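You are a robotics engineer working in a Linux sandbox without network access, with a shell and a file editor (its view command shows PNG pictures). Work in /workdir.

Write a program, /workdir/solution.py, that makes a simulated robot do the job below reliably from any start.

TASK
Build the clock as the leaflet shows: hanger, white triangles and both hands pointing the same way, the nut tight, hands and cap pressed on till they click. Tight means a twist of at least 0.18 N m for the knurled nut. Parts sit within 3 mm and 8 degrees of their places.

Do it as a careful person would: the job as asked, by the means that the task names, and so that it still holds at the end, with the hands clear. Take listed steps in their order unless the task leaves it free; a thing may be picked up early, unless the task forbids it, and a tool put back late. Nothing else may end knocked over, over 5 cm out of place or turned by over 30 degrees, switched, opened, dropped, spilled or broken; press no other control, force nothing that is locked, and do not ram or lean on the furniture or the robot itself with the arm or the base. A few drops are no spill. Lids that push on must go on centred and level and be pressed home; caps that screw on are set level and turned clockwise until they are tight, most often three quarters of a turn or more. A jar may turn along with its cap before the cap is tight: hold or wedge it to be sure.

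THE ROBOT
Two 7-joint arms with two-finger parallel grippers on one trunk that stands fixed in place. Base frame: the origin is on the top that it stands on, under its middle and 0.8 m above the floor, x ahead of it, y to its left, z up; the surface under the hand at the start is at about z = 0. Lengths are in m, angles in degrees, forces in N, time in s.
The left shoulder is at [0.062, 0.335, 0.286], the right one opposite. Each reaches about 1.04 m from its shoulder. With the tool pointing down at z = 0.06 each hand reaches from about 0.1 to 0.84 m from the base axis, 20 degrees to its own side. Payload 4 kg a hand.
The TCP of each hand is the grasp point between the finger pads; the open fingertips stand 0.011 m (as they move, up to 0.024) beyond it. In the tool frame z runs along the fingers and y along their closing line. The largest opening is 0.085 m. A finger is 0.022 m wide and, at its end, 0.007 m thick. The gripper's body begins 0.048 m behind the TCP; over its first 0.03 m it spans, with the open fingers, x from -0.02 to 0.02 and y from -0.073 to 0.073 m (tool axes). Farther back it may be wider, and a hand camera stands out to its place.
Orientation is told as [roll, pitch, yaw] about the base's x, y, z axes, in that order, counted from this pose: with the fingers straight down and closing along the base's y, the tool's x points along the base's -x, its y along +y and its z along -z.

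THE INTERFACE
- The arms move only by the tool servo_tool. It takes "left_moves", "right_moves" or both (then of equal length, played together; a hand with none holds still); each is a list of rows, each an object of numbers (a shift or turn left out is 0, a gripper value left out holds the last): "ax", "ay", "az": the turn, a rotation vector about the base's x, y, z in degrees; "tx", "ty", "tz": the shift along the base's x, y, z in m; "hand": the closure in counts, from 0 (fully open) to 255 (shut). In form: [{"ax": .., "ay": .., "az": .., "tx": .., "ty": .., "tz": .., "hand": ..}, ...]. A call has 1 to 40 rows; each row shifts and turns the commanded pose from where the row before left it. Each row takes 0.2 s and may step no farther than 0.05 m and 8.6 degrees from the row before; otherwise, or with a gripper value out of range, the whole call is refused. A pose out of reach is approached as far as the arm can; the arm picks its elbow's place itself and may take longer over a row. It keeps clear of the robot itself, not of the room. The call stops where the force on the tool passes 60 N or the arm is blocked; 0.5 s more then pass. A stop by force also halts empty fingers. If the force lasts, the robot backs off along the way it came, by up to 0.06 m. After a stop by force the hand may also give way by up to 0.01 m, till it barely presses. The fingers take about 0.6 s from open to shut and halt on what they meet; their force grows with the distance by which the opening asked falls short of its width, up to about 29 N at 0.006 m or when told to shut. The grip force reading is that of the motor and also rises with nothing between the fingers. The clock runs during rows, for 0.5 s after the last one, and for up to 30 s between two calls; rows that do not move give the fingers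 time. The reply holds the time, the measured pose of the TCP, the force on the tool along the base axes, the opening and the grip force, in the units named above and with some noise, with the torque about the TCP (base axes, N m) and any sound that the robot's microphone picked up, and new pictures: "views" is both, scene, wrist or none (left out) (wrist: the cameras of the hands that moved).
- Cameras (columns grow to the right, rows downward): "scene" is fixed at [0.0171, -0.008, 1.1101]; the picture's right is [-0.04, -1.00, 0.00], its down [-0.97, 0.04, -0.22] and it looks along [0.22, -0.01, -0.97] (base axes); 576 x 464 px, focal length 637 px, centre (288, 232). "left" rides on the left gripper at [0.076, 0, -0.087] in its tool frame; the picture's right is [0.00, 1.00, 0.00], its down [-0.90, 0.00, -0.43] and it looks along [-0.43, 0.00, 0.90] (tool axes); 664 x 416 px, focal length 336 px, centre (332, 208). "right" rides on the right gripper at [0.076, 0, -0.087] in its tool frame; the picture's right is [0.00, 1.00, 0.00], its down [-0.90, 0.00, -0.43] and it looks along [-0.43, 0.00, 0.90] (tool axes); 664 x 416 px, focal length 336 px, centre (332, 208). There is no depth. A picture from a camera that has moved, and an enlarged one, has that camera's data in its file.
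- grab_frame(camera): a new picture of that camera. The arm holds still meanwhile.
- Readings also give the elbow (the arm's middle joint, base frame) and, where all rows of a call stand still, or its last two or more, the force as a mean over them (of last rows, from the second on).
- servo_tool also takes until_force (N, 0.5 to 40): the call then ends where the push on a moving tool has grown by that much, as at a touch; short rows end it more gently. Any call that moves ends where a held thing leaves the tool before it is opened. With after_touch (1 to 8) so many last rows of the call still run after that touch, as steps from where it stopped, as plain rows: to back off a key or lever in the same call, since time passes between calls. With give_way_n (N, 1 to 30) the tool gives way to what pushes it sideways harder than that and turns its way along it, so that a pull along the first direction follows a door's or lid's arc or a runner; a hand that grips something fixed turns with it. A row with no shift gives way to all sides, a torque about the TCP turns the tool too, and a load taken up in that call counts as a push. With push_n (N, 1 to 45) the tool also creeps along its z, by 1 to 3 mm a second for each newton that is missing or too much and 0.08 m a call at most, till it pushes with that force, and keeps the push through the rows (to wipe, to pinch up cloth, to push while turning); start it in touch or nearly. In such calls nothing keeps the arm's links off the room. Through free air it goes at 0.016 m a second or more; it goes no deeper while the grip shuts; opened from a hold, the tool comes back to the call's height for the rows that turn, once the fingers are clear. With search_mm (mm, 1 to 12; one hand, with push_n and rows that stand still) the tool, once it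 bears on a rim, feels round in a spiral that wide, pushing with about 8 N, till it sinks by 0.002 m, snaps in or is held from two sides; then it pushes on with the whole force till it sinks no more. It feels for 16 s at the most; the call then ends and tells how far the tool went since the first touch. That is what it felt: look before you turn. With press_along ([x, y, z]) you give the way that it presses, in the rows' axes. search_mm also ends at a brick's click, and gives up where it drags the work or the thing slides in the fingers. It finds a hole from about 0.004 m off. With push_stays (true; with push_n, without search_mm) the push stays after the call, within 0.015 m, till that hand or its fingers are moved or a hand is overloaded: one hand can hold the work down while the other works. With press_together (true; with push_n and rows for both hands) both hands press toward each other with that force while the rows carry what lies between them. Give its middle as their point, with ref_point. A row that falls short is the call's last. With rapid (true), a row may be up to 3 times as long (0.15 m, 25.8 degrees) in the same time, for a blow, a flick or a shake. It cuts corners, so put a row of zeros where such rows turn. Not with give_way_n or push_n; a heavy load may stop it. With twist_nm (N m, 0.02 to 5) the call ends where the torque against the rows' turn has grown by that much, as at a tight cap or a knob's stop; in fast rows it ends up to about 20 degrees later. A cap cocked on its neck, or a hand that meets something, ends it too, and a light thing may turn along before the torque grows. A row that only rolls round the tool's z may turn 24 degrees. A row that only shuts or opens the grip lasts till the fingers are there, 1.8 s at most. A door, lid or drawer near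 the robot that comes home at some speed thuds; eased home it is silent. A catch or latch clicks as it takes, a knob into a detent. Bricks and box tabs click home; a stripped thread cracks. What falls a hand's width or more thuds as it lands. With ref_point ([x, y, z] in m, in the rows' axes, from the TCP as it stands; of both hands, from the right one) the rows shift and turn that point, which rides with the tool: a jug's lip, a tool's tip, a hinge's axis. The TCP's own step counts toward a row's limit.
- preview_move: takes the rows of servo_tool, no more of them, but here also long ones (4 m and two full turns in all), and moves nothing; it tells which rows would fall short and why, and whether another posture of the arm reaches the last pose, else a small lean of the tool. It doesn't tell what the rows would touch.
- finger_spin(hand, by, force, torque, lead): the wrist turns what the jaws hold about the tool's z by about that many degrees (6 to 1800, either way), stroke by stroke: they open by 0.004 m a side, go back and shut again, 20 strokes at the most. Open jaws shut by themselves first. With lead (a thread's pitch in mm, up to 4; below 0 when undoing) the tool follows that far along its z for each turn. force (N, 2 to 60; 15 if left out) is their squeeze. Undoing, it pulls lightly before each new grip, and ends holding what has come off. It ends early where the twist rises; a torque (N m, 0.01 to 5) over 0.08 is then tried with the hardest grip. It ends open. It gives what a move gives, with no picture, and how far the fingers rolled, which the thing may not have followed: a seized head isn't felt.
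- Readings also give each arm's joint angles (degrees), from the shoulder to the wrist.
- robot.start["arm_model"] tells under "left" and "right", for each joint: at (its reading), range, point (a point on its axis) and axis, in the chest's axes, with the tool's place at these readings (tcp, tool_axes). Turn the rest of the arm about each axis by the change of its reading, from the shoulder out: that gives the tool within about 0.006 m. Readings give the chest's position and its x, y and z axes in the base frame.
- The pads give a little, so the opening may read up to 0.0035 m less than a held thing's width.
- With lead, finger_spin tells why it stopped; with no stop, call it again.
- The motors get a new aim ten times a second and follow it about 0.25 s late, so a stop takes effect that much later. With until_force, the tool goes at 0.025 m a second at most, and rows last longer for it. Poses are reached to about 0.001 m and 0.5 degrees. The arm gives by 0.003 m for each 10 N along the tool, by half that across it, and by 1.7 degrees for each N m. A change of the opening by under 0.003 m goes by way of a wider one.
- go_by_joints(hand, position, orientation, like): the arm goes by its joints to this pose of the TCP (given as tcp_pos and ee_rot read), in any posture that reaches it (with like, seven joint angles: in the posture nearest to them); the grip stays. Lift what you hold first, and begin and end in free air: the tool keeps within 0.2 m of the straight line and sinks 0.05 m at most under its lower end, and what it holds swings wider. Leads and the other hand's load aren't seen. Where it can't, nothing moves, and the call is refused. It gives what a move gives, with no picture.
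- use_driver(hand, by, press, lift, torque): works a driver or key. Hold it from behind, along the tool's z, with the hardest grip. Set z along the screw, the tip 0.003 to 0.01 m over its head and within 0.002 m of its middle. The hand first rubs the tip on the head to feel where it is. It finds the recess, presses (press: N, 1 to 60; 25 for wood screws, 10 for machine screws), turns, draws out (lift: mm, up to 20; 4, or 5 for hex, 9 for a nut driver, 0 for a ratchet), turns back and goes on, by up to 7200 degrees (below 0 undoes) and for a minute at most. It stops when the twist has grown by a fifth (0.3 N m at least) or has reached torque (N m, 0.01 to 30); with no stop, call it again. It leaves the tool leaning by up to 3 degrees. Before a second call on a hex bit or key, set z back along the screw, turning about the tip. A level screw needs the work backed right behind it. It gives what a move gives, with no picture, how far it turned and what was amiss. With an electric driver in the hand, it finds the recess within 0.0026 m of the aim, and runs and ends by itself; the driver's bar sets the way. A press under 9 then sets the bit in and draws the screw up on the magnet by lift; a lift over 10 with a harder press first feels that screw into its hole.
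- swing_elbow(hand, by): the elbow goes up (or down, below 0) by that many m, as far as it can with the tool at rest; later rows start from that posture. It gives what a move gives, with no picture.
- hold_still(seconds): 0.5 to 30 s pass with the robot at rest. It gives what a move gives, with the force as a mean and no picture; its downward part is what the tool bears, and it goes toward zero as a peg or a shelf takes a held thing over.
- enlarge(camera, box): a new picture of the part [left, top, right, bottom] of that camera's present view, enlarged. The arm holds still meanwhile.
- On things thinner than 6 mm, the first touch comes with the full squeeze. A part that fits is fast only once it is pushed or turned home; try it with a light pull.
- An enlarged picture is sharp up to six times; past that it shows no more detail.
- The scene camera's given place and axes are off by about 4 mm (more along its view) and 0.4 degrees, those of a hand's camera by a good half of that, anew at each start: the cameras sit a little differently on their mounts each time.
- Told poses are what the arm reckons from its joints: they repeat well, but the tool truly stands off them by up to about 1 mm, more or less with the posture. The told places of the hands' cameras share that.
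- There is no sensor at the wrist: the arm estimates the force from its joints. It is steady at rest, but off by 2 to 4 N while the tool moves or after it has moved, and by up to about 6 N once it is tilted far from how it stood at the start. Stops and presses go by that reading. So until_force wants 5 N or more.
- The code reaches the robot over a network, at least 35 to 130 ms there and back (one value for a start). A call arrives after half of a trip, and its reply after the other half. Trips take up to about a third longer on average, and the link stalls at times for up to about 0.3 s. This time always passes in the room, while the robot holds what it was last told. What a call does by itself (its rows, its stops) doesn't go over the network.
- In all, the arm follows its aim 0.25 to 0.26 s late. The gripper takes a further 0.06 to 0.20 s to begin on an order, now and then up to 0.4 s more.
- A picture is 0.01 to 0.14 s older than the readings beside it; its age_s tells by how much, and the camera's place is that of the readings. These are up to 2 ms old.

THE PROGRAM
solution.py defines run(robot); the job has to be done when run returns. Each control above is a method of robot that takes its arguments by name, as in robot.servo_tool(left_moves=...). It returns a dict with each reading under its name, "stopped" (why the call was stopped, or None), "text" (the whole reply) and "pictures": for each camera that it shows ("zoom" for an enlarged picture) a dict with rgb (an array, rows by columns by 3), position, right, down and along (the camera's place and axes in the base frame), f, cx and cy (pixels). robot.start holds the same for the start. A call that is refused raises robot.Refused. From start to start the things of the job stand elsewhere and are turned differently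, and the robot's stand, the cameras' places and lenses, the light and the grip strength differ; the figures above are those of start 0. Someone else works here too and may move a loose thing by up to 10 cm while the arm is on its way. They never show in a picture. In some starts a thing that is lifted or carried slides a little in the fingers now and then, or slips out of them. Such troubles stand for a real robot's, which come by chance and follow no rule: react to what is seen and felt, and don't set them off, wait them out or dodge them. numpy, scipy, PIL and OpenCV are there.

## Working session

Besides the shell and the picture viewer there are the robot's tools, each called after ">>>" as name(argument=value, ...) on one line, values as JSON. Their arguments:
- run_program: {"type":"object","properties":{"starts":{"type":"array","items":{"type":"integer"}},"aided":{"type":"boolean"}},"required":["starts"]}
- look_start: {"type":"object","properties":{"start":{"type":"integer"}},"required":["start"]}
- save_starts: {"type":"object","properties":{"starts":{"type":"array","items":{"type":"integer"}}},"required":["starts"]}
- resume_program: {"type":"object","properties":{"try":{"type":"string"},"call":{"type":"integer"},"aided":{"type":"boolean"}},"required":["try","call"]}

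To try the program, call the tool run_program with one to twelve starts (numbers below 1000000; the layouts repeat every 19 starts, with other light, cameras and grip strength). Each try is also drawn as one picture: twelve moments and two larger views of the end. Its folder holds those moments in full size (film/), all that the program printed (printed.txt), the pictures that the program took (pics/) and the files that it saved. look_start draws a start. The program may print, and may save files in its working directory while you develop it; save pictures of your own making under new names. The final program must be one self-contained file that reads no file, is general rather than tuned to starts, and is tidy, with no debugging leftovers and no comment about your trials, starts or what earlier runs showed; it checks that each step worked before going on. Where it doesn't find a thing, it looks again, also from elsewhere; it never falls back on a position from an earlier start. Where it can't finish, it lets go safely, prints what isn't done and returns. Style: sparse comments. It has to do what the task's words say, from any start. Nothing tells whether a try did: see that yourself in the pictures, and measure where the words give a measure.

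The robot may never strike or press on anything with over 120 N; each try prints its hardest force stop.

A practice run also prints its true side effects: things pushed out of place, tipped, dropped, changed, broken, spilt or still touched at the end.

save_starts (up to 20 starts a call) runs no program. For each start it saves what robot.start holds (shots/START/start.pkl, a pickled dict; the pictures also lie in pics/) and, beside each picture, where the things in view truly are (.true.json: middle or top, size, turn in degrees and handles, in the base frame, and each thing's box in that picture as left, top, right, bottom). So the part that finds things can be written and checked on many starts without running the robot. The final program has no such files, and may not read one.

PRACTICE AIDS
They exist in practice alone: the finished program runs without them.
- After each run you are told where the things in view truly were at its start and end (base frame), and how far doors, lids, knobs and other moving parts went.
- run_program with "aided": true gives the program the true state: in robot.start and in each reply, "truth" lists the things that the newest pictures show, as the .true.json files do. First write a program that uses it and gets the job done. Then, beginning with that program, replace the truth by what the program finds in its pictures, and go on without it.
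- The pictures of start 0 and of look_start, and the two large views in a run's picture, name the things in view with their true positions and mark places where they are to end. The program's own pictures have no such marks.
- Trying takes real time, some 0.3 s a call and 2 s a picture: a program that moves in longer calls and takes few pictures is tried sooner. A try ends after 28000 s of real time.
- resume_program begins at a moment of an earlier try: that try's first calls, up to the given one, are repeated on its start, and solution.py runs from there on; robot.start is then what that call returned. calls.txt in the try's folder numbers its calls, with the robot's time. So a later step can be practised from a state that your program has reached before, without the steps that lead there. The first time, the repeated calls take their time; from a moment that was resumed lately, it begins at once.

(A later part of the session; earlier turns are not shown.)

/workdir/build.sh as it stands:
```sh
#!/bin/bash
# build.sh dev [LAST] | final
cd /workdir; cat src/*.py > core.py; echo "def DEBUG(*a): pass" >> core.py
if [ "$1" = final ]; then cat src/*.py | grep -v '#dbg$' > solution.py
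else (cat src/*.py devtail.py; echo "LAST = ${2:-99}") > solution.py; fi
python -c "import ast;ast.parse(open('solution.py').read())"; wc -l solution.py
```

```bash
cd /workdir; cat src/f_job.py; cat /tmp/a.py
```

```text
# ---------------------------------------------------------------- the job

BUSH_TOP, HOUR_SHAFT_TOP, SHAFT_TOP = .0773, .089, .103
NUDGES = [(0, 0), (1, 0), (-1, 0), (0, 1), (0, -1), (1.8, 0), (-1.8, 0), (1, 1.3), (-1, -1.3), (-1, 1.3), (1, -1.3)]


class Builder(Hands):
    def __init__(self, robot):
        super().__init__(robot)
        self.shaft = {}
        self.target = MOVEMENT

    def steps(self):
        return [('finding the parts', self.survey),
                ('hanger', lambda: self.stack(HANGER, MOVEMENT_TOP, BUSH_TOP)),
                ('rubber washer', lambda: self.stack(RUBBER, .055, BUSH_TOP)),
                ('clearing round the movement', self.clear_the_way),
                ('face', self.fit_face),
                ('steel washer', lambda: self.stack(STEEL, FACE_TOP, BUSH_TOP)),
                ('knurled nut', lambda: self.stack(NUT, .074, BUSH_TOP)),
                ('tightening the nut', self.tighten),
                *((f'stud {i + 1}', lambda hole=hole: self.plug(hole)) for i, hole in enumerate(STUD_HOLES)),
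                ('hour hand', lambda: self.stack(HOUR, .0775, HOUR_SHAFT_TOP)),
                ('minute hand', lambda: self.stack(MINUTE, .089, SHAFT_TOP)),
                ('cap', lambda: self.stack(CAP, .099, SHAFT_TOP))]

    # getting to know the bench

    def survey(self):
        self.link.move_together({arm: (at_height(arm.p, max(arm.p[2], .36)), arm.R) for arm in self.arms})
        for arm in self.arms:
            self.use(arm)
            self.bench = self.bench or Bench(self.find_movement(arm))
            self.calibrate(arm, self.bench.frame)
            if arm is self.arms[0]:
                self.bench = Bench(self.shaft[arm])
            for x, yaw, lean in ((.17, 0, 8), (.39, 180, 0)):
                if self.perch(arm, vec(x, .19 * arm.side, .335), [yaw], lean):
                    self.bench.clutter.carve(self.scan(arm, LOOSE), self.bench.board)
        for part in self.bench.parts: print('  part', part.kind.name, part.pose.p.round(4), round(part.pose.tilt), round(part.support, 2))  #dbg

    def find_movement(self, arm):
        for x, y, yaw in ((.37, 0, 180), (.37, .15, 180), (.37, -.12, 180), (.27, .1, 0), (.3, -.1, 0)):
            if not self.perch(arm, vec(x, y, .335), [yaw]):
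                continue
            view = self.look(arm)
            for p in sorted(blobs(view, ['dark'], (1200, 5500), (.04, .1), MOVEMENT_TOP), key=lambda p: abs(p[1])):
                close = self.look(arm, p, .11)
                spins = [Pose(p, turn(Z, a)) for a in range(0, 360, 6)]
                fit = refine([close], MOVEMENT, sweep(close, MOVEMENT, spins, .02, .001)[0][1], (9, 9, 9, .3, .3, 5))
                print(f'   movement {p.round(3)} {fit.pose.p.round(3)} s{fit.support:.2f}')  #dbg
                if fit.support > .55 and fit.gain > 25:
                    return Pose(at_height(fit.pose.p, 0), fit.pose.upright().R)
        raise Failed('the movement is nowhere to be seen')

    def calibrate(self, arm, frame):
        """Learns how the camera sits on the hand, from views of the movement from opposite sides and from above."""
        top = frame @ Pose(MOVEMENT_TOP * Z)
        views, poses = [], []
        for turned in (0, 25, -25):
            for back, yaw in ((.07, 180), (0, 180), (0, 0)):
                R = frame.R @ tool(yaw + turned)
                p = top.p + .105 * Z - back * R[:, 0]
                if self.travel(arm, p, R):
                    view = self.look(arm, top(vec(.008, 0, .012)), .078)
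                    fit = refine([view], MOVEMENT, sweep(view, MOVEMENT, [top], .014)[0][1], (12, 12, 12, .3, .3, 5))
                    if fit.support > .5:
                        views.append(view)
                        poses.append(fit.pose)
            if len(views) >= 3:
                arm.mount, top = calibrate(views, MOVEMENT, poses)
                self.shaft[arm] = Pose(at_height(top.p, 0), top.R)
                print('  mount', (arm.mount * [1e3, 1e3, 1e3, 1, 1, 1]).round(2), top.p.round(4), round(top.yaw, 2))  #dbg
                return
        raise Failed(f'the {arm.name} camera cannot make out the movement')

    def clear_the_way(self):
        """Moves the loose parts that the face would put out of reach."""
        bench, home = self.bench, self.bench.seat(FACE_BOTTOM)
        for _ in range(12):
            covered = [part for part in bench.parts if not part.placed and part.kind in LOOSE
                       and norm((part.middle - home.p)[:2]) < .17 and not self.stays_in_reach(part, home)]
            if not covered:
                return
            self.move_aside(covered[0])

    def stays_in_reach(self, part, face):
        grasp = plan_grasp(self.bench, self.arms, part, self.bench.seat(SHAFT_TOP), face=face)
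        under = block(face, 0, 0, .072, .105, -1, 1, True).distance(part.middle[None])[0] < .008
        return grasp is not None and not under and (grasp.direct or part.pose.tilt > 50) and grasp.cost < 6

    # putting parts in their places

    def stack(self, kind, seat, entry):
        """Puts a part over the shaft; seat is the height it comes to rest at, entry that of the tight spot."""
        def sight(arm):
            top = self.shaft[arm] @ Pose(MOVEMENT_TOP * Z)
            view = self.look(arm, top.p + (.025 if self.target is MOVEMENT else .04) * Z,
                             .075 if self.target is MOVEMENT else .04)
            start = sweep(view, self.target, [top], .008, .0003)[0][1]
            fit = refine([view], self.target, start, (3, 3, .1, 0, 0, 2 * (self.target is MOVEMENT)), (.6, .4, .25, .2))
            print(f'   shaft {((fit.pose.p - top.p) * 1e3).round(2)} yaw {fit.pose.yaw:.2f} s{fit.support:.2f}')  #dbg
            DEBUG('shaft', view, self.target, fit)  #dbg
            if fit.support > .45:
                self.move_shaft(arm, fit.pose)
            return self.shaft[arm] @ Pose(seat * Z)

        self.install(kind, self.bench.seat(seat), entry, sight)
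        if kind in (HOUR, MINUTE):
            self.target = shaft_above(seat + kind.height, hub=True)

    def move_shaft(self, arm, top):
        """The movement has play in its cradle and the board can slide, so the newest sight of the shaft holds."""
        change = Pose(at_height(top.p, 0), top.R) @ self.shaft[arm].inverse()
        self.shaft = {a: change @ pose for a, pose in self.shaft.items()}
        self.bench.frame = Pose(change(self.bench.frame.p), self.bench.frame.R)

    def plug(self, hole):
        def sight(arm):
            guess = self.bench.face @ Pose(hole)
            view = self.look(arm, guess.p + .006 * Z, .05)
            near = refine([view], FACE, sweep(view, FACE, [self.bench.face], .004)[0][1], (2, 2, .1, 0, 0, .3))
            guess = near.pose @ Pose(hole) if near.support > .5 else guess
            fit = refine([view], HOLE, sweep(view, HOLE, [guess], .0012, .0002)[0][1], (1, 1, .1, 0, 0, 0), (.4, .3, .2))
            print(f'   hole {((guess.p - self.bench.face(hole)) * 1e3).round(2)} s{near.support:.2f} {((fit.pose.p - guess.p) * 1e3).round(2)} s{fit.support:.2f}')  #dbg
            DEBUG('hole', view, HOLE, fit)  #dbg
            return fit.pose if fit.support > .6 else guess

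        self.install(STUD, self.bench.face @ Pose(hole), FACE_TOP, sight)

    def install(self, kind, goal, entry, sight):
        for _ in range(5):
            try:
                arm, held = self.fetch(kind, goal)
                spin = self.best_spin(arm, kind, held, goal)
                place = goal @ spin @ held.inverse()
                above = place.p + (SHAFT_TOP + .014 - goal.p[2]) * Z
                aside = place.R @ vec(-.05, .03 * bool(kind.length), 0)
                if not any(self.travel(arm, above + share * aside, place.R) for share in (1, .5)):
                    self.set_down(arm, kind, held)
                    continue
                goal = sight(arm)
                if self.insert(arm, kind, held, goal @ spin, entry) and self.confirm(arm, kind, goal):
                    return
            except Slipped:
                self.recover(kind)
        raise Failed(f'the {kind.name} would not go into its place')

    def best_spin(self, arm, kind, held, goal):
        """How a round part is best turned about its axis for putting it in."""
        solids, options = self.bench.things(), []
        for spin in range(0, 360, 360 if kind.length else 15):
            spin = Pose(0 * Z, turn(Z, spin))
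            place = goal @ spin @ held.inverse()
            cost = sum(effort(arm, place.p + d, place.R)[0] for d in (0 * Z, .05 * Z - .05 * place.R[:, 0]))
            cost += min(5, crowding(self.bench, solids, Pose(place.p + .005 * Z, place.R), kind.width + .008, goal.p))
            if kind is NUT:
                cost += abs(wrap(place.yaw - self.first_stroke(arm))) / 20
            options.append((cost, spin))
        return min(options, key=lambda o: o[0])[1]

    def insert(self, arm, kind, held, goal, entry):
        """Lowers the held part to its seat and lets go; if it catches, tries again a little to one side."""
        clear = (SHAFT_TOP if entry > FACE_TOP else FACE_TOP) + .008
        for nudge in NUDGES:
            held = self.in_hand(arm, kind, held)
            place = goal @ held.inverse()
            tips = held.local(vec(0, 0, tip_length(kind.width)))
            if angle(-place.axis, Z) > 12 or not kind.tips - .003 < tips[2] < kind.grip[1] + .001 or abs(tips[0]) > .012:
                arm.line(at_height(arm.aim, place.p[2] + SHAFT_TOP + .014 - goal.p[2]))
                self.set_down(arm, kind, held)
                return False
            p = place.p + place.R @ vec(*nudge, 0) / 1000
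            rise = max(0, -tips[2]) if kind in (HANGER, STEEL) else 0
            if nudge == NUDGES[0]:
                arm.line(at_height(p, arm.aim[2]), place.R)
                if clear > entry + .009:
                    arm.line(p + (clear - goal.p[2]) * Z)
            creep({arm: Pose(p + (entry + .0015 - goal.p[2]) * Z, place.R)})
            self.check_grip(arm)
            heard = len(self.link.sounds)
            arm.touch_down((goal.p[2] - entry - .0055) * Z)
            short = arm.p[2] - p[2] - rise
            print(f'   insert {nudge} short {short * 1e3:.1f} rise {rise * 1e3:.1f} off {((arm.p - p)[:2] * 1e3).round(2)} F {arm.force} {self.link.sounds[heard:]}')  #dbg
            self.check_grip(arm)
            if short < .002:
                if kind in (HOUR, MINUTE, CAP) and not self.link.sounds[heard:]:
                    arm.touch_down(-.004 * Z, 6)
                    print(f'   press short {(arm.p[2] - p[2]) * 1e3:.1f} F {arm.force} {self.link.sounds[heard:]}')  #dbg
                arm.shift(.0012 * Z)
                if kind is NUT:
                    self.spin_nut(arm, 360)
                self.let_go(arm, kind.width + .009, at_height(arm.aim, .15))
                return True
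            arm.line(at_height(arm.aim, p[2] + entry + .009 - goal.p[2]))
        arm.line(at_height(arm.aim, place.p[2] + SHAFT_TOP + .014 - goal.p[2]))
        self.set_down(arm, kind, held)
        return False

    def confirm(self, arm, kind, goal):
        """Looks whether the part lies level and fully down in its place."""
        view = self.look(arm, goal(kind.middle + kind.length / 3 * X), .05 + .7 * kind.length)
        heights = [Pose(goal.p + z * Z, goal.R @ turn(Z, a)) for z in np.arange(-.002, .0081, .001)
                   for a in (range(-9, 10, 3) if kind.length else [0])]
        starts = sweep(view, kind.shape, heights, 0, .0004)[:3]
        fit = max((refine([view], kind.shape, pose, (.4, .4, 2, .3, .3, 4 * bool(kind.length))) for _, pose in starts),
                  key=lambda f: f.gain)
        off, askew = goal.local(fit.pose.p), wrap(fit.pose.yaw - goal.yaw)
        print(f'  confirm {kind.name} off {(off * 1e3).round(1)} yaw {askew:.1f} tilt {fit.pose.tilt:.1f} s{fit.support:.2f}')  #dbg
        DEBUG('confirm', view, kind.shape, fit)  #dbg
        if fit.support > .4 and norm(off) < .0028 and abs(askew) < 6:
            self.note(Part(kind, fit.pose, placed=True))
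            return True
        fit = self.recognise(view, kind, goal(kind.middle) + .005 * Z, .025)
        if fit.support > .55:
            self.note(Part(kind, fit.pose, fit.support))
        return False

    # the face

    def see_face(self, arm):
        """Finds the face from above, first near where it was and then farther off."""
        bench = self.bench
        for height, span, radius, spins in ((.24, .19, .015, range(-18, 19, 3)), (.36, .5, .13, range(0, 360, 6))):
            if not self.perch(arm, at_height(bench.face.p, height), bench.frame.yaw + vec(0, 180, 25, 155)):
                continue
            view = self.look(arm, bench.face.p, span)
            levels = [bench.face.p[2]] if radius < .1 else (FACE_BOTTOM, BOARD_TOP)
            fits = []
            for z in levels:
                poses = [Pose(at_height(bench.face.p, z), turn(Z, bench.face.yaw + a)) for a in spins]
                fits += [refine([view], FACE, pose, (5, 5, .2, .1, .1, 4), (3, 2, 1.5, 1, .6, .5))
                         for _, pose in sweep(view, FACE, poses, radius, .001 + radius / 80)[:3]]
            fit = max(fits, key=lambda f: f.gain)
            print(f'  face {fit.pose.p.round(4)} yaw {fit.pose.yaw:.2f} s{fit.support:.2f}')  #dbg
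            DEBUG('face', view, FACE, fit)  #dbg
            if fit.support > .6:
                bench.face = fit.pose.upright()
                return bench.face
        raise Failed('the face is nowhere to be seen')

    def clasp_pose(self, arm, face, out=0.0):
        """The half-open fingers as a V round one end of the face."""
        low = max(face.p[2] - .007, BOARD_TOP + .001) + tip_length(.04)
        return Pose(at_height(face(vec(0, arm.side * (.112 + out), 0)), low), face.R @ tool(-90 * arm.side))

    def face_end(self, arm, face):
        """Where the stud hole at this hand's end of the face is, or None if the face isn't there."""
        hole = vec(0, .088 * arm.side, 0)
        view = self.look(arm, face(hole + .006 * Z), .07)
        fit = refine([view], FACE, sweep(view, FACE, [face], .007)[0][1], (3, 3, .3, 0, 0, .3))
        print(f'   end {arm.name} {((fit.pose(hole) - face(hole)) * 1e3).round(2)} s{fit.support:.2f}')  #dbg
        DEBUG('end', view, FACE, fit)  #dbg
        return fit.pose(hole) if fit.support > .45 else None

    def fit_face(self):
        bench = self.bench
        for _ in range(4):
            face = self.see_face(self.use(self.arms[0]))
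            home = bench.seat(FACE_BOTTOM)
            if norm(face.p - home.p) < .003 and abs(wrap(face.yaw - home.yaw)) < 15:
                self.target = shaft_above(.075)
                return
            if self.clasp(face):
                self.carry_face(face)
        raise Failed('the face would not go onto the shaft')

    def clasp(self, face):
        for arm in self.arms:
            arm.set_gap(.04)
            wide = self.clasp_pose(arm, face, .009)
            if not self.travel(arm, at_height(wide.p, .14), wide.R):
                raise Failed('the face lies where the two hands cannot clasp it')
        ends = {arm: self.face_end(arm, face) for arm in self.arms}
        if any(end is None for end in ends.values()):
            return False
        own = {arm: Pose(face.p + (ends[arm] - face(vec(0, .088 * arm.side, 0))) * (1, 1, 0), face.R) for arm in ends}
        creep({arm: self.clasp_pose(arm, own[arm], .009) for arm in own}, steps=(.022, 0))
        before = {arm: arm.force for arm in own}
        for squeeze in (.003, .004, .005, .006):
            poses = {arm: self.clasp_pose(arm, own[arm], -squeeze) for arm in own}
            self.link.move_together({arm: (pose.p, pose.R) for arm, pose in poses.items()}, .003)
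            force = np.mean([arm.side * (arm.force - before[arm]) @ face.R[:, 1] for arm in own])
            print(f'   squeeze {squeeze} {force:.1f}', [arm.force - before[arm] for arm in own])  #dbg
            if force > 8:
                break
        return True

    def carry_face(self, face):
        arms, grip_z = self.arms, np.mean([arm.p[2] for arm in self.arms]) - face.p[2]
        high = SHAFT_TOP + .009
        home = self.bench.seat(high) @ Pose(0 * Z, turn(Z, FACE_LEAD))
        swing = wrap(home.yaw - face.yaw)
        stops = [Pose(face.p + .008 * Z, face.R), Pose(at_height(face.p, high), face.R)]
        stops += [Pose(stops[1].p + t * (home.p - stops[1].p), turn(Z, t * swing) @ face.R)
                  for t in np.linspace(0, 1, math.ceil(abs(swing) / 8) + 2)[1:]]
        for stop in stops:
            change, face = stop @ face.inverse(), stop
            self.link.move_together({arm: (change(arm.aim), change.R @ arm.aim_R) for arm in arms}, .02)
        ends = {arm: self.face_end(arm, face) for arm in arms}
        if all(end is not None for end in ends.values()):
            across = home.R[:, 1]
            shifts = {arm: (self.shaft[arm].p + .088 * arm.side * across - ends[arm]) * (1, 1, 0) for arm in arms}
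            common = np.mean([shift @ across for shift in shifts.values()])
            shifts = {arm: shift + across * (common - shift @ across) for arm, shift in shifts.items()}
            print('   shifts', [(s * 1e3).round(2) for s in shifts.values()])  #dbg
            self.lower_face({arm: arm.p + shifts[arm] for arm in arms}, across, grip_z)
        outward = {arm: arm.aim + .014 * arm.side * home.R[:, 1] for arm in arms}
        self.link.move_together({arm: (p, arm.aim_R) for arm, p in outward.items()}, .004)
        self.link.move_together({arm: (at_height(p, .16), arm.aim_R) for arm, p in outward.items()})
        self.bench.face = Pose(at_height(home.p, FACE_BOTTOM), home.R)

    def lower_face(self, places, across, grip_z):
        """places: where the hands must be, seen from above, for the face's hole to be over the shaft."""
        arms = self.arms
        for nudge in NUDGES:
            wanted = {arm: p + vec(*nudge, 0) / 1000 for arm, p in places.items()}
            for z in ((SHAFT_TOP + .004, BUSH_TOP + .008) if nudge == NUDGES[0] else ()) + (BUSH_TOP + .005, BUSH_TOP + .0015):
                errors = {arm: wanted[arm] - arm.p for arm in arms}
                common = np.mean([e @ across for e in errors.values()])
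                self.link.move_together({arm: (at_height(arm.aim + .85 * (e + across * (common - e @ across)), z + grip_z),
                                               arm.aim_R) for arm, e in errors.items()}, .01)
            for _ in range(2):
                self.link.move_together({arm: (at_height(arm.aim, FACE_BOTTOM - .002 + grip_z), arm.aim_R) for arm in arms},
                                        until_force=6)
                short = np.mean([arm.p[2] for arm in arms]) - grip_z - FACE_BOTTOM
                print(f'   lower {nudge} short {short * 1e3:.1f}', [((arm.p - wanted[arm])[:2] * 1e3).round(2) for arm in arms], [arm.force for arm in arms])  #dbg
                if short < .002:
                    return
                if abs(short + FACE_BOTTOM - BUSH_TOP) < .003:
                    break
            self.link.move_together({arm: (at_height(arm.aim, BUSH_TOP + .008 + grip_z), arm.aim_R) for arm in arms})

    # the nut

    def first_stroke(self, arm):
        """The tool's yaw from which a stroke swings the camera round the side that faces away from the other arm."""
        return self.bench.frame.yaw + (100 if arm.side > 0 else 20)

    def spin_nut(self, arm, by):
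        reply = self.link.call('finger_spin', hand=arm.name, by=by, force=15, torque=.3, lead=1)
        print('   spin', re.findall(r'fingers rolled.*', reply['text'], re.S), arm.p, round(arm.pose.yaw), self.link.sounds[-2:])  #dbg
        arm.sync()
        return reply

    def brace_pose(self, arm, lean, out):
        """The open fingers as a V round one end of the face, leaning away from the shaft."""
        face = self.bench.face
        R = face.R @ tool(-90 * arm.side, -lean)
        corner = face(vec(0, arm.side * (.0918 - .007 * math.tan(math.radians(lean)) + out), -.007))
        return Pose(corner - R @ vec(-.011, 0, tip_length(.07)), R)

    def brace(self, arm, lean):
        arm.set_gap(.07)
        wide = self.brace_pose(arm, lean, .01)
        return (self.travel(arm, wide.p + .075 * Z, wide.R) and arm.line(wide.p)
                and arm.line(self.brace_pose(arm, lean, -.0015).p, step=.003))

    def unbrace(self, arm):
        arm.shift(.012 * arm.side * self.bench.face.R[:, 1], step=.004)
        arm.shift(.075 * Z)

    def see_nut(self, arm, nut):
        """From straight above the shaft; the nut's height shows because the camera looks at a slant."""
        view = self.look(arm, nut.middle, .05)
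        heights = [Pose(at_height(self.shaft[arm].p, z)) for z in np.arange(.064, .0791, .001)]
        fit = max((refine([view], NUT.shape, pose, (.5, .5, 2, .2, .2, 0))
                   for _, pose in sweep(view, NUT.shape, heights, .001, .0004)[:3]), key=lambda f: f.gain)
        print(f'   nut {fit.pose.p.round(4)} s{fit.support:.2f}')  #dbg
        DEBUG('nut', view, NUT.shape, fit)  #dbg
        if fit.support > .4:
            nut.pose = fit.pose

    def reach_nut(self, arm, nut):
        arm.set_gap(.036)
        R = tool(self.first_stroke(arm) - 180)
        if not self.travel(arm, at_height(self.shaft[arm].p, .15), R):
            raise Failed('the nut is out of reach')
        self.see_nut(arm, nut)
        creep({arm: Pose(at_height(self.shaft[arm].p, nut.pose.p[2] + .002 + tip_length(NUT.width)), R)}, steps=(.012, .004, 0))

    def tighten(self):
        nut = next(part for part in self.bench.parts if part.kind is NUT)
        holder, lean = next((arm, lean) for lean in (33, 28, 23) for arm in sorted(self.arms, key=lambda a: not a.parked)
                            if all(arm.postures(pose.p, pose.R) and arm.postures(pose.p, pose.R)[0][0] < 1.2
                                   for pose in [self.brace_pose(arm, lean, 0)]))
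        arm = self.use(self.other(holder))
        self.see_face(arm)
        print('  holder', holder.name, lean)  #dbg
        self.reach_nut(arm, nut)
        if not self.brace(holder, lean):
            raise Failed('the face cannot be held')
        for _ in range(4):
            if self.spin_nut(arm, 1800)['stopped']:
                break
        self.unbrace(holder)
        arm.line(at_height(arm.aim, .15))
        self.see_nut(arm, nut)
        self.use(arm)
        self.see_face(arm)

    def stand_clear(self):
        for arm in self.arms:
            arm.sync()
            if not arm.parked:
                arm.load = arm.load[:0]
                arm.line(at_height(arm.p, max(arm.p[2], .16)))
        for arm in self.arms:
            self.park(arm)


FACE_LEAD = 0


def run(robot):
    builder = Builder(robot)
    steps = builder.steps()
    for done, (name, step) in enumerate(steps):
        try:
            step()
        except (Failed, robot.Refused) as failure:
            print(f'{failure}; not done:', ', '.join(name for name, _ in steps[done:]))
            break
        print('done:', name)
    builder.stand_clear()
import sys; sys.path.insert(0,'/workdir')
from vt import *
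import time,truth,core
class Rb:
    def __init__(s,n): s.start=pickle.load(open(f'shots/{n}/start.pkl','rb'))
K2=pickle.load(open('known.pkl','rb'))
off={'clock kit board':(0,-.05),'clock movement':(0,0),'poured clock face':(-.065,-.2),'clock hanger':(-.118,.035)}
for n in range(19):
    h=Builder(Rb(n)); T=K2[n][1]
    M=[np.array(t['centre'][:2])+off[t['name']] for t in T if t['name'] in off][0]
    b=h.bench=Bench(Pose(vec(*M,0)))
    for t in T:
        if t['name'] in K and KINDS[K[t['name']][0]] in LOOSE and t['tilt'] in(0,180):
            k=KINDS[K[t['name']][0]]; R=turn(Z,t['yaw']+90); p=at_height(t['centre'],t['foot_top_z'][0])
            if k.length: p=p-R[:,0]*(t['size'][1]/2-.0075)
            if t['tilt']: R=turn(X,180); p[2]+=.016
            b.parts.append(Part(k,Pose(p,R)))
    out=[]; t0=time.time()
    for part in b.parts:
        g=plan_grasp(b,h.arms,part,b.seat(.08),face=b.seat(.059) if part.kind not in(HANGER,RUBBER) else None)
        if g is None or not g.direct or g.cost>3.2:
            g2=plan_grasp(b,h.arms,part,b.seat(.08))
            d=lambda g:'None' if g is None else f'{g.arm.name[0]}{g.cost:.1f}/{angle(-g.pose.axis,Z):.0f}'
            out.append(f'{part.kind.name[:5]}{tuple(float(v) for v in part.pose.p[:2].round(2))}:{d(g)}|{d(g2)}')
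    print(n,M,len(b.parts),round(time.time()-t0,1),*out)
```

```bash
cd /workdir; ./build.sh dev 7
```

```text
1798 solution.py
```

>>> run_program(starts=[5,6,10])

```text
start 5: the program ran to its end; ended at 577 s after 451 calls; force stops 0; side effects: none; picture: runs/019_start5/film.png
truly, at the start (base frame, m): clock hanger middle [0.453, -0.095, 0.018], turned 0.0 degrees; rubber washer middle [0.217, 0.02, 0.019], turned -90.0 degrees; poured clock face middle [0.4, 0.14, 0.062], turned -90.0 degrees; steel washer middle [0.217, -0.045, 0.018], turned -90.0 degrees; hour stud middle [0.156, -0.214, 0.008], turned 118.0 degrees; hour stud middle [0.425, -0.154, 0.017], turned -50.0 degrees; hour stud middle [0.357, -0.16, 0.017], turned 33.0 degrees; hour stud middle [0.158, -0.248, 0.008], turned -67.0 degrees; knurled nut middle [0.13, 0.098, 0.005], turned -60.0 degrees; hour hand middle [0.182, 0.218, 0.014], turned 78.0 degrees; minute hand middle [0.4, 0.007, 0.014], turned -6.0 degrees; centre cap middle [0.298, 0.04, 0.015], turned 41.0 degrees; cup of magenta paint middle [0.416, -0.322, 0.024], turned -90.0 degrees; cup of white paint middle [0.328, -0.336, 0.024], turned -50.0 degrees; cup of yellow paint middle [0.435, -0.425, 0.024], turned -160.0 degrees; tub lid middle [0.617, -0.354, 0.005], turned -90.0 degrees
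truly, at the end (base frame, m): clock hanger middle [0.359, -0.062, 0.059], turned -90.0 degrees; rubber washer middle [0.341, -0.062, 0.078], turned 24.0 degrees; poured clock face middle [0.4, 0.14, 0.062], turned -90.0 degrees; hour stud middle [0.156, -0.214, 0.008], turned 118.0 degrees; hour stud middle [0.425, -0.154, 0.017], turned -50.0 degrees; hour stud middle [0.158, -0.248, 0.008], turned -67.0 degrees; minute hand middle [0.4, 0.007, 0.014], turned -6.0 degrees; centre cap middle [0.298, 0.04, 0.015], turned 41.0 degrees; wet coaster middle [0.285, 0.585, 0.063], turned 70.0 degrees; wet coaster middle [0.295, 0.455, 0.063], turned 110.0 degrees; cup of black paint middle [0.235, -0.445, 0.043], turned -90.0 degrees; yoghurt pot middle [0.285, 0.585, 0.03], turned 30.0 degrees; yoghurt pot middle [0.295, 0.455, 0.03], turned 30.0 degrees; kitchen scale tare button middle [0.204, -0.675, 0.019], slid to -0.0 (shut 0.0, open 0.002); kitchen scale middle [0.29, -0.62, 0.009], turned -90.0 degrees
truly, parts that move: blower switch slides from 0 (shut) to 9 (open) mm: 0 at the start, 0 to 0 on the way, 0 at the end; kitchen scale tare button slides from 0 (shut) to 2 (open) mm: -0 at the start, -0 to -0 on the way, -0 at the end
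FAILED rubber washer Failed('the rubber washer is nowhere to be seen')

start 6: the program ran to its end; ended at 506 s after 362 calls; force stops 0; side effects: none; picture: runs/019_start6/film.png
truly, at the start (base frame, m): clock hanger middle [0.453, -0.045, 0.018], turned 0.0 degrees; rubber washer middle [0.217, 0.07, 0.019], turned -90.0 degrees; poured clock face middle [0.4, 0.19, 0.062], turned -90.0 degrees; steel washer middle [0.217, 0.005, 0.018], turned -90.0 degrees; hour stud middle [0.474, -0.141, 0.017], turned -20.0 degrees; hour stud middle [0.351, -0.126, 0.017], turned 14.0 degrees; hour stud middle [0.269, 0.13, 0.017], turned 97.0 degrees; hour stud middle [0.351, 0.086, 0.017], turned -78.0 degrees; knurled nut middle [0.182, -0.11, 0.014], turned 151.0 degrees; hour hand middle [0.129, -0.055, 0.005], turned 99.0 degrees; minute hand middle [0.146, 0.201, 0.005], turned -125.0 degrees; centre cap middle [0.377, -0.213, 0.015], turned -4.0 degrees; clock leaflet middle [0.595, 0.05, 0.133], turned -90.0 degrees; clock kit board middle [0.335, 0.04, 0.03], turned -90.0 degrees; clock movement middle [0.335, -0.01, 0.07], turned -90.0 degrees; cup of magenta paint middle [0.416, -0.272, 0.024], turned -90.0 degrees
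truly, at the end (base frame, m): clock hanger middle [0.359, -0.013, 0.06], turned -95.0 degrees; rubber washer middle [0.338, -0.009, 0.082], turned 2.0 degrees; poured clock face middle [0.4, 0.19, 0.062], turned -90.0 degrees; steel washer middle [0.217, 0.005, 0.018], turned -90.0 degrees; hour stud middle [0.269, 0.13, 0.017], turned 97.0 degrees; hour stud middle [0.351, 0.086, 0.017], turned -78.0 degrees; knurled nut middle [0.182, -0.11, 0.014], turned 151.0 degrees; hour hand middle [0.129, -0.055, 0.005], turned 99.0 degrees; minute hand middle [0.146, 0.201, 0.005], turned -125.0 degrees; wet coaster middle [0.295, 0.505, 0.063], turned 110.0 degrees; wet coaster middle [0.285, 0.635, 0.063], turned 70.0 degrees; kitchen scale tare button middle [0.204, -0.625, 0.019], slid to -0.0 (shut 0.0, open 0.002); yoghurt pot middle [0.295, 0.505, 0.03], turned 30.0 degrees; yoghurt pot middle [0.285, 0.635, 0.03], turned 30.0 degrees; cup of black paint middle [0.235, -0.395, 0.043], turned -90.0 degrees; kitchen scale middle [0.29, -0.57, 0.009], turned -90.0 degrees
truly, parts that move: blower switch slides from 0 (shut) to 9 (open) mm: 0 at the start, 0 to 0 on the way, 0 at the end; kitchen scale tare button slides from 0 (shut) to 2 (open) mm: -0 at the start, -0 to -0 on the way, -0 at the end
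FAILED rubber washer Failed('the rubber washer is nowhere to be seen')

start 10: the program ran to its end; ended at 279 s after 222 calls; force stops 0; side effects: none; picture: runs/019_start10/film.png
truly, at the start (base frame, m): clock hanger middle [0.453, 0.005, 0.018], turned 0.0 degrees; rubber washer middle [0.217, 0.12, 0.019], turned -90.0 degrees; poured clock face middle [0.4, 0.24, 0.062], turned -90.0 degrees; steel washer middle [0.217, 0.055, 0.018], turned -90.0 degrees; hour stud middle [0.262, -0.184, 0.008], turned -5.0 degrees; hour stud middle [0.417, -0.11, 0.017], turned -33.0 degrees; hour stud middle [0.3, -0.066, 0.017], turned 49.0 degrees; hour stud middle [0.185, -0.129, 0.017], turned 63.0 degrees; knurled nut middle [0.112, -0.009, 0.005], turned 59.0 degrees; hour hand middle [0.213, 0.181, 0.014], turned -18.0 degrees; minute hand middle [0.061, 0.132, 0.005], turned 141.0 degrees; centre cap middle [0.474, 0.099, 0.015], turned -52.0 degrees; clock leaflet middle [0.595, 0.1, 0.133], turned -90.0 degrees; clock movement middle [0.335, 0.04, 0.07], turned -90.0 degrees; clock kit board middle [0.335, 0.09, 0.03], turned -90.0 degrees; cup of magenta paint middle [0.416, -0.222, 0.024], turned -90.0 degrees
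truly, at the end (base frame, m): clock hanger middle [0.358, 0.04, 0.054], turned -90.0 degrees; rubber washer middle [0.335, 0.041, 0.057], turned -162.0 degrees; poured clock face middle [0.4, 0.24, 0.062], turned -90.0 degrees; steel washer middle [0.217, 0.055, 0.018], turned -90.0 degrees; hour stud middle [0.262, -0.184, 0.008], turned -5.0 degrees; hour stud middle [0.417, -0.11, 0.017], turned -33.0 degrees; hour stud middle [0.3, -0.066, 0.017], turned 49.0 degrees; hour stud middle [0.185, -0.129, 0.017], turned 63.0 degrees; knurled nut middle [0.112, -0.009, 0.005], turned 59.0 degrees; hour hand middle [0.213, 0.181, 0.014], turned -18.0 degrees; minute hand middle [0.061, 0.132, 0.005], turned 141.0 degrees; centre cap middle [0.474, 0.099, 0.015], turned -52.0 degrees; wet coaster middle [0.295, 0.555, 0.063], turned 110.0 degrees; kitchen scale tare button middle [0.204, -0.575, 0.019], slid to -0.0 (shut 0.0, open 0.002); yoghurt pot middle [0.295, 0.555, 0.03], turned 30.0 degrees; kitchen scale middle [0.29, -0.52, 0.009], turned -90.0 degrees
truly, parts that move: kitchen scale tare button slides from 0 (shut) to 2 (open) mm: -0 at the start, -0 to -0 on the way, -0 at the end
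FAILED clearing round the movement Failed('the knurled nut lies where no hand can take it')
```

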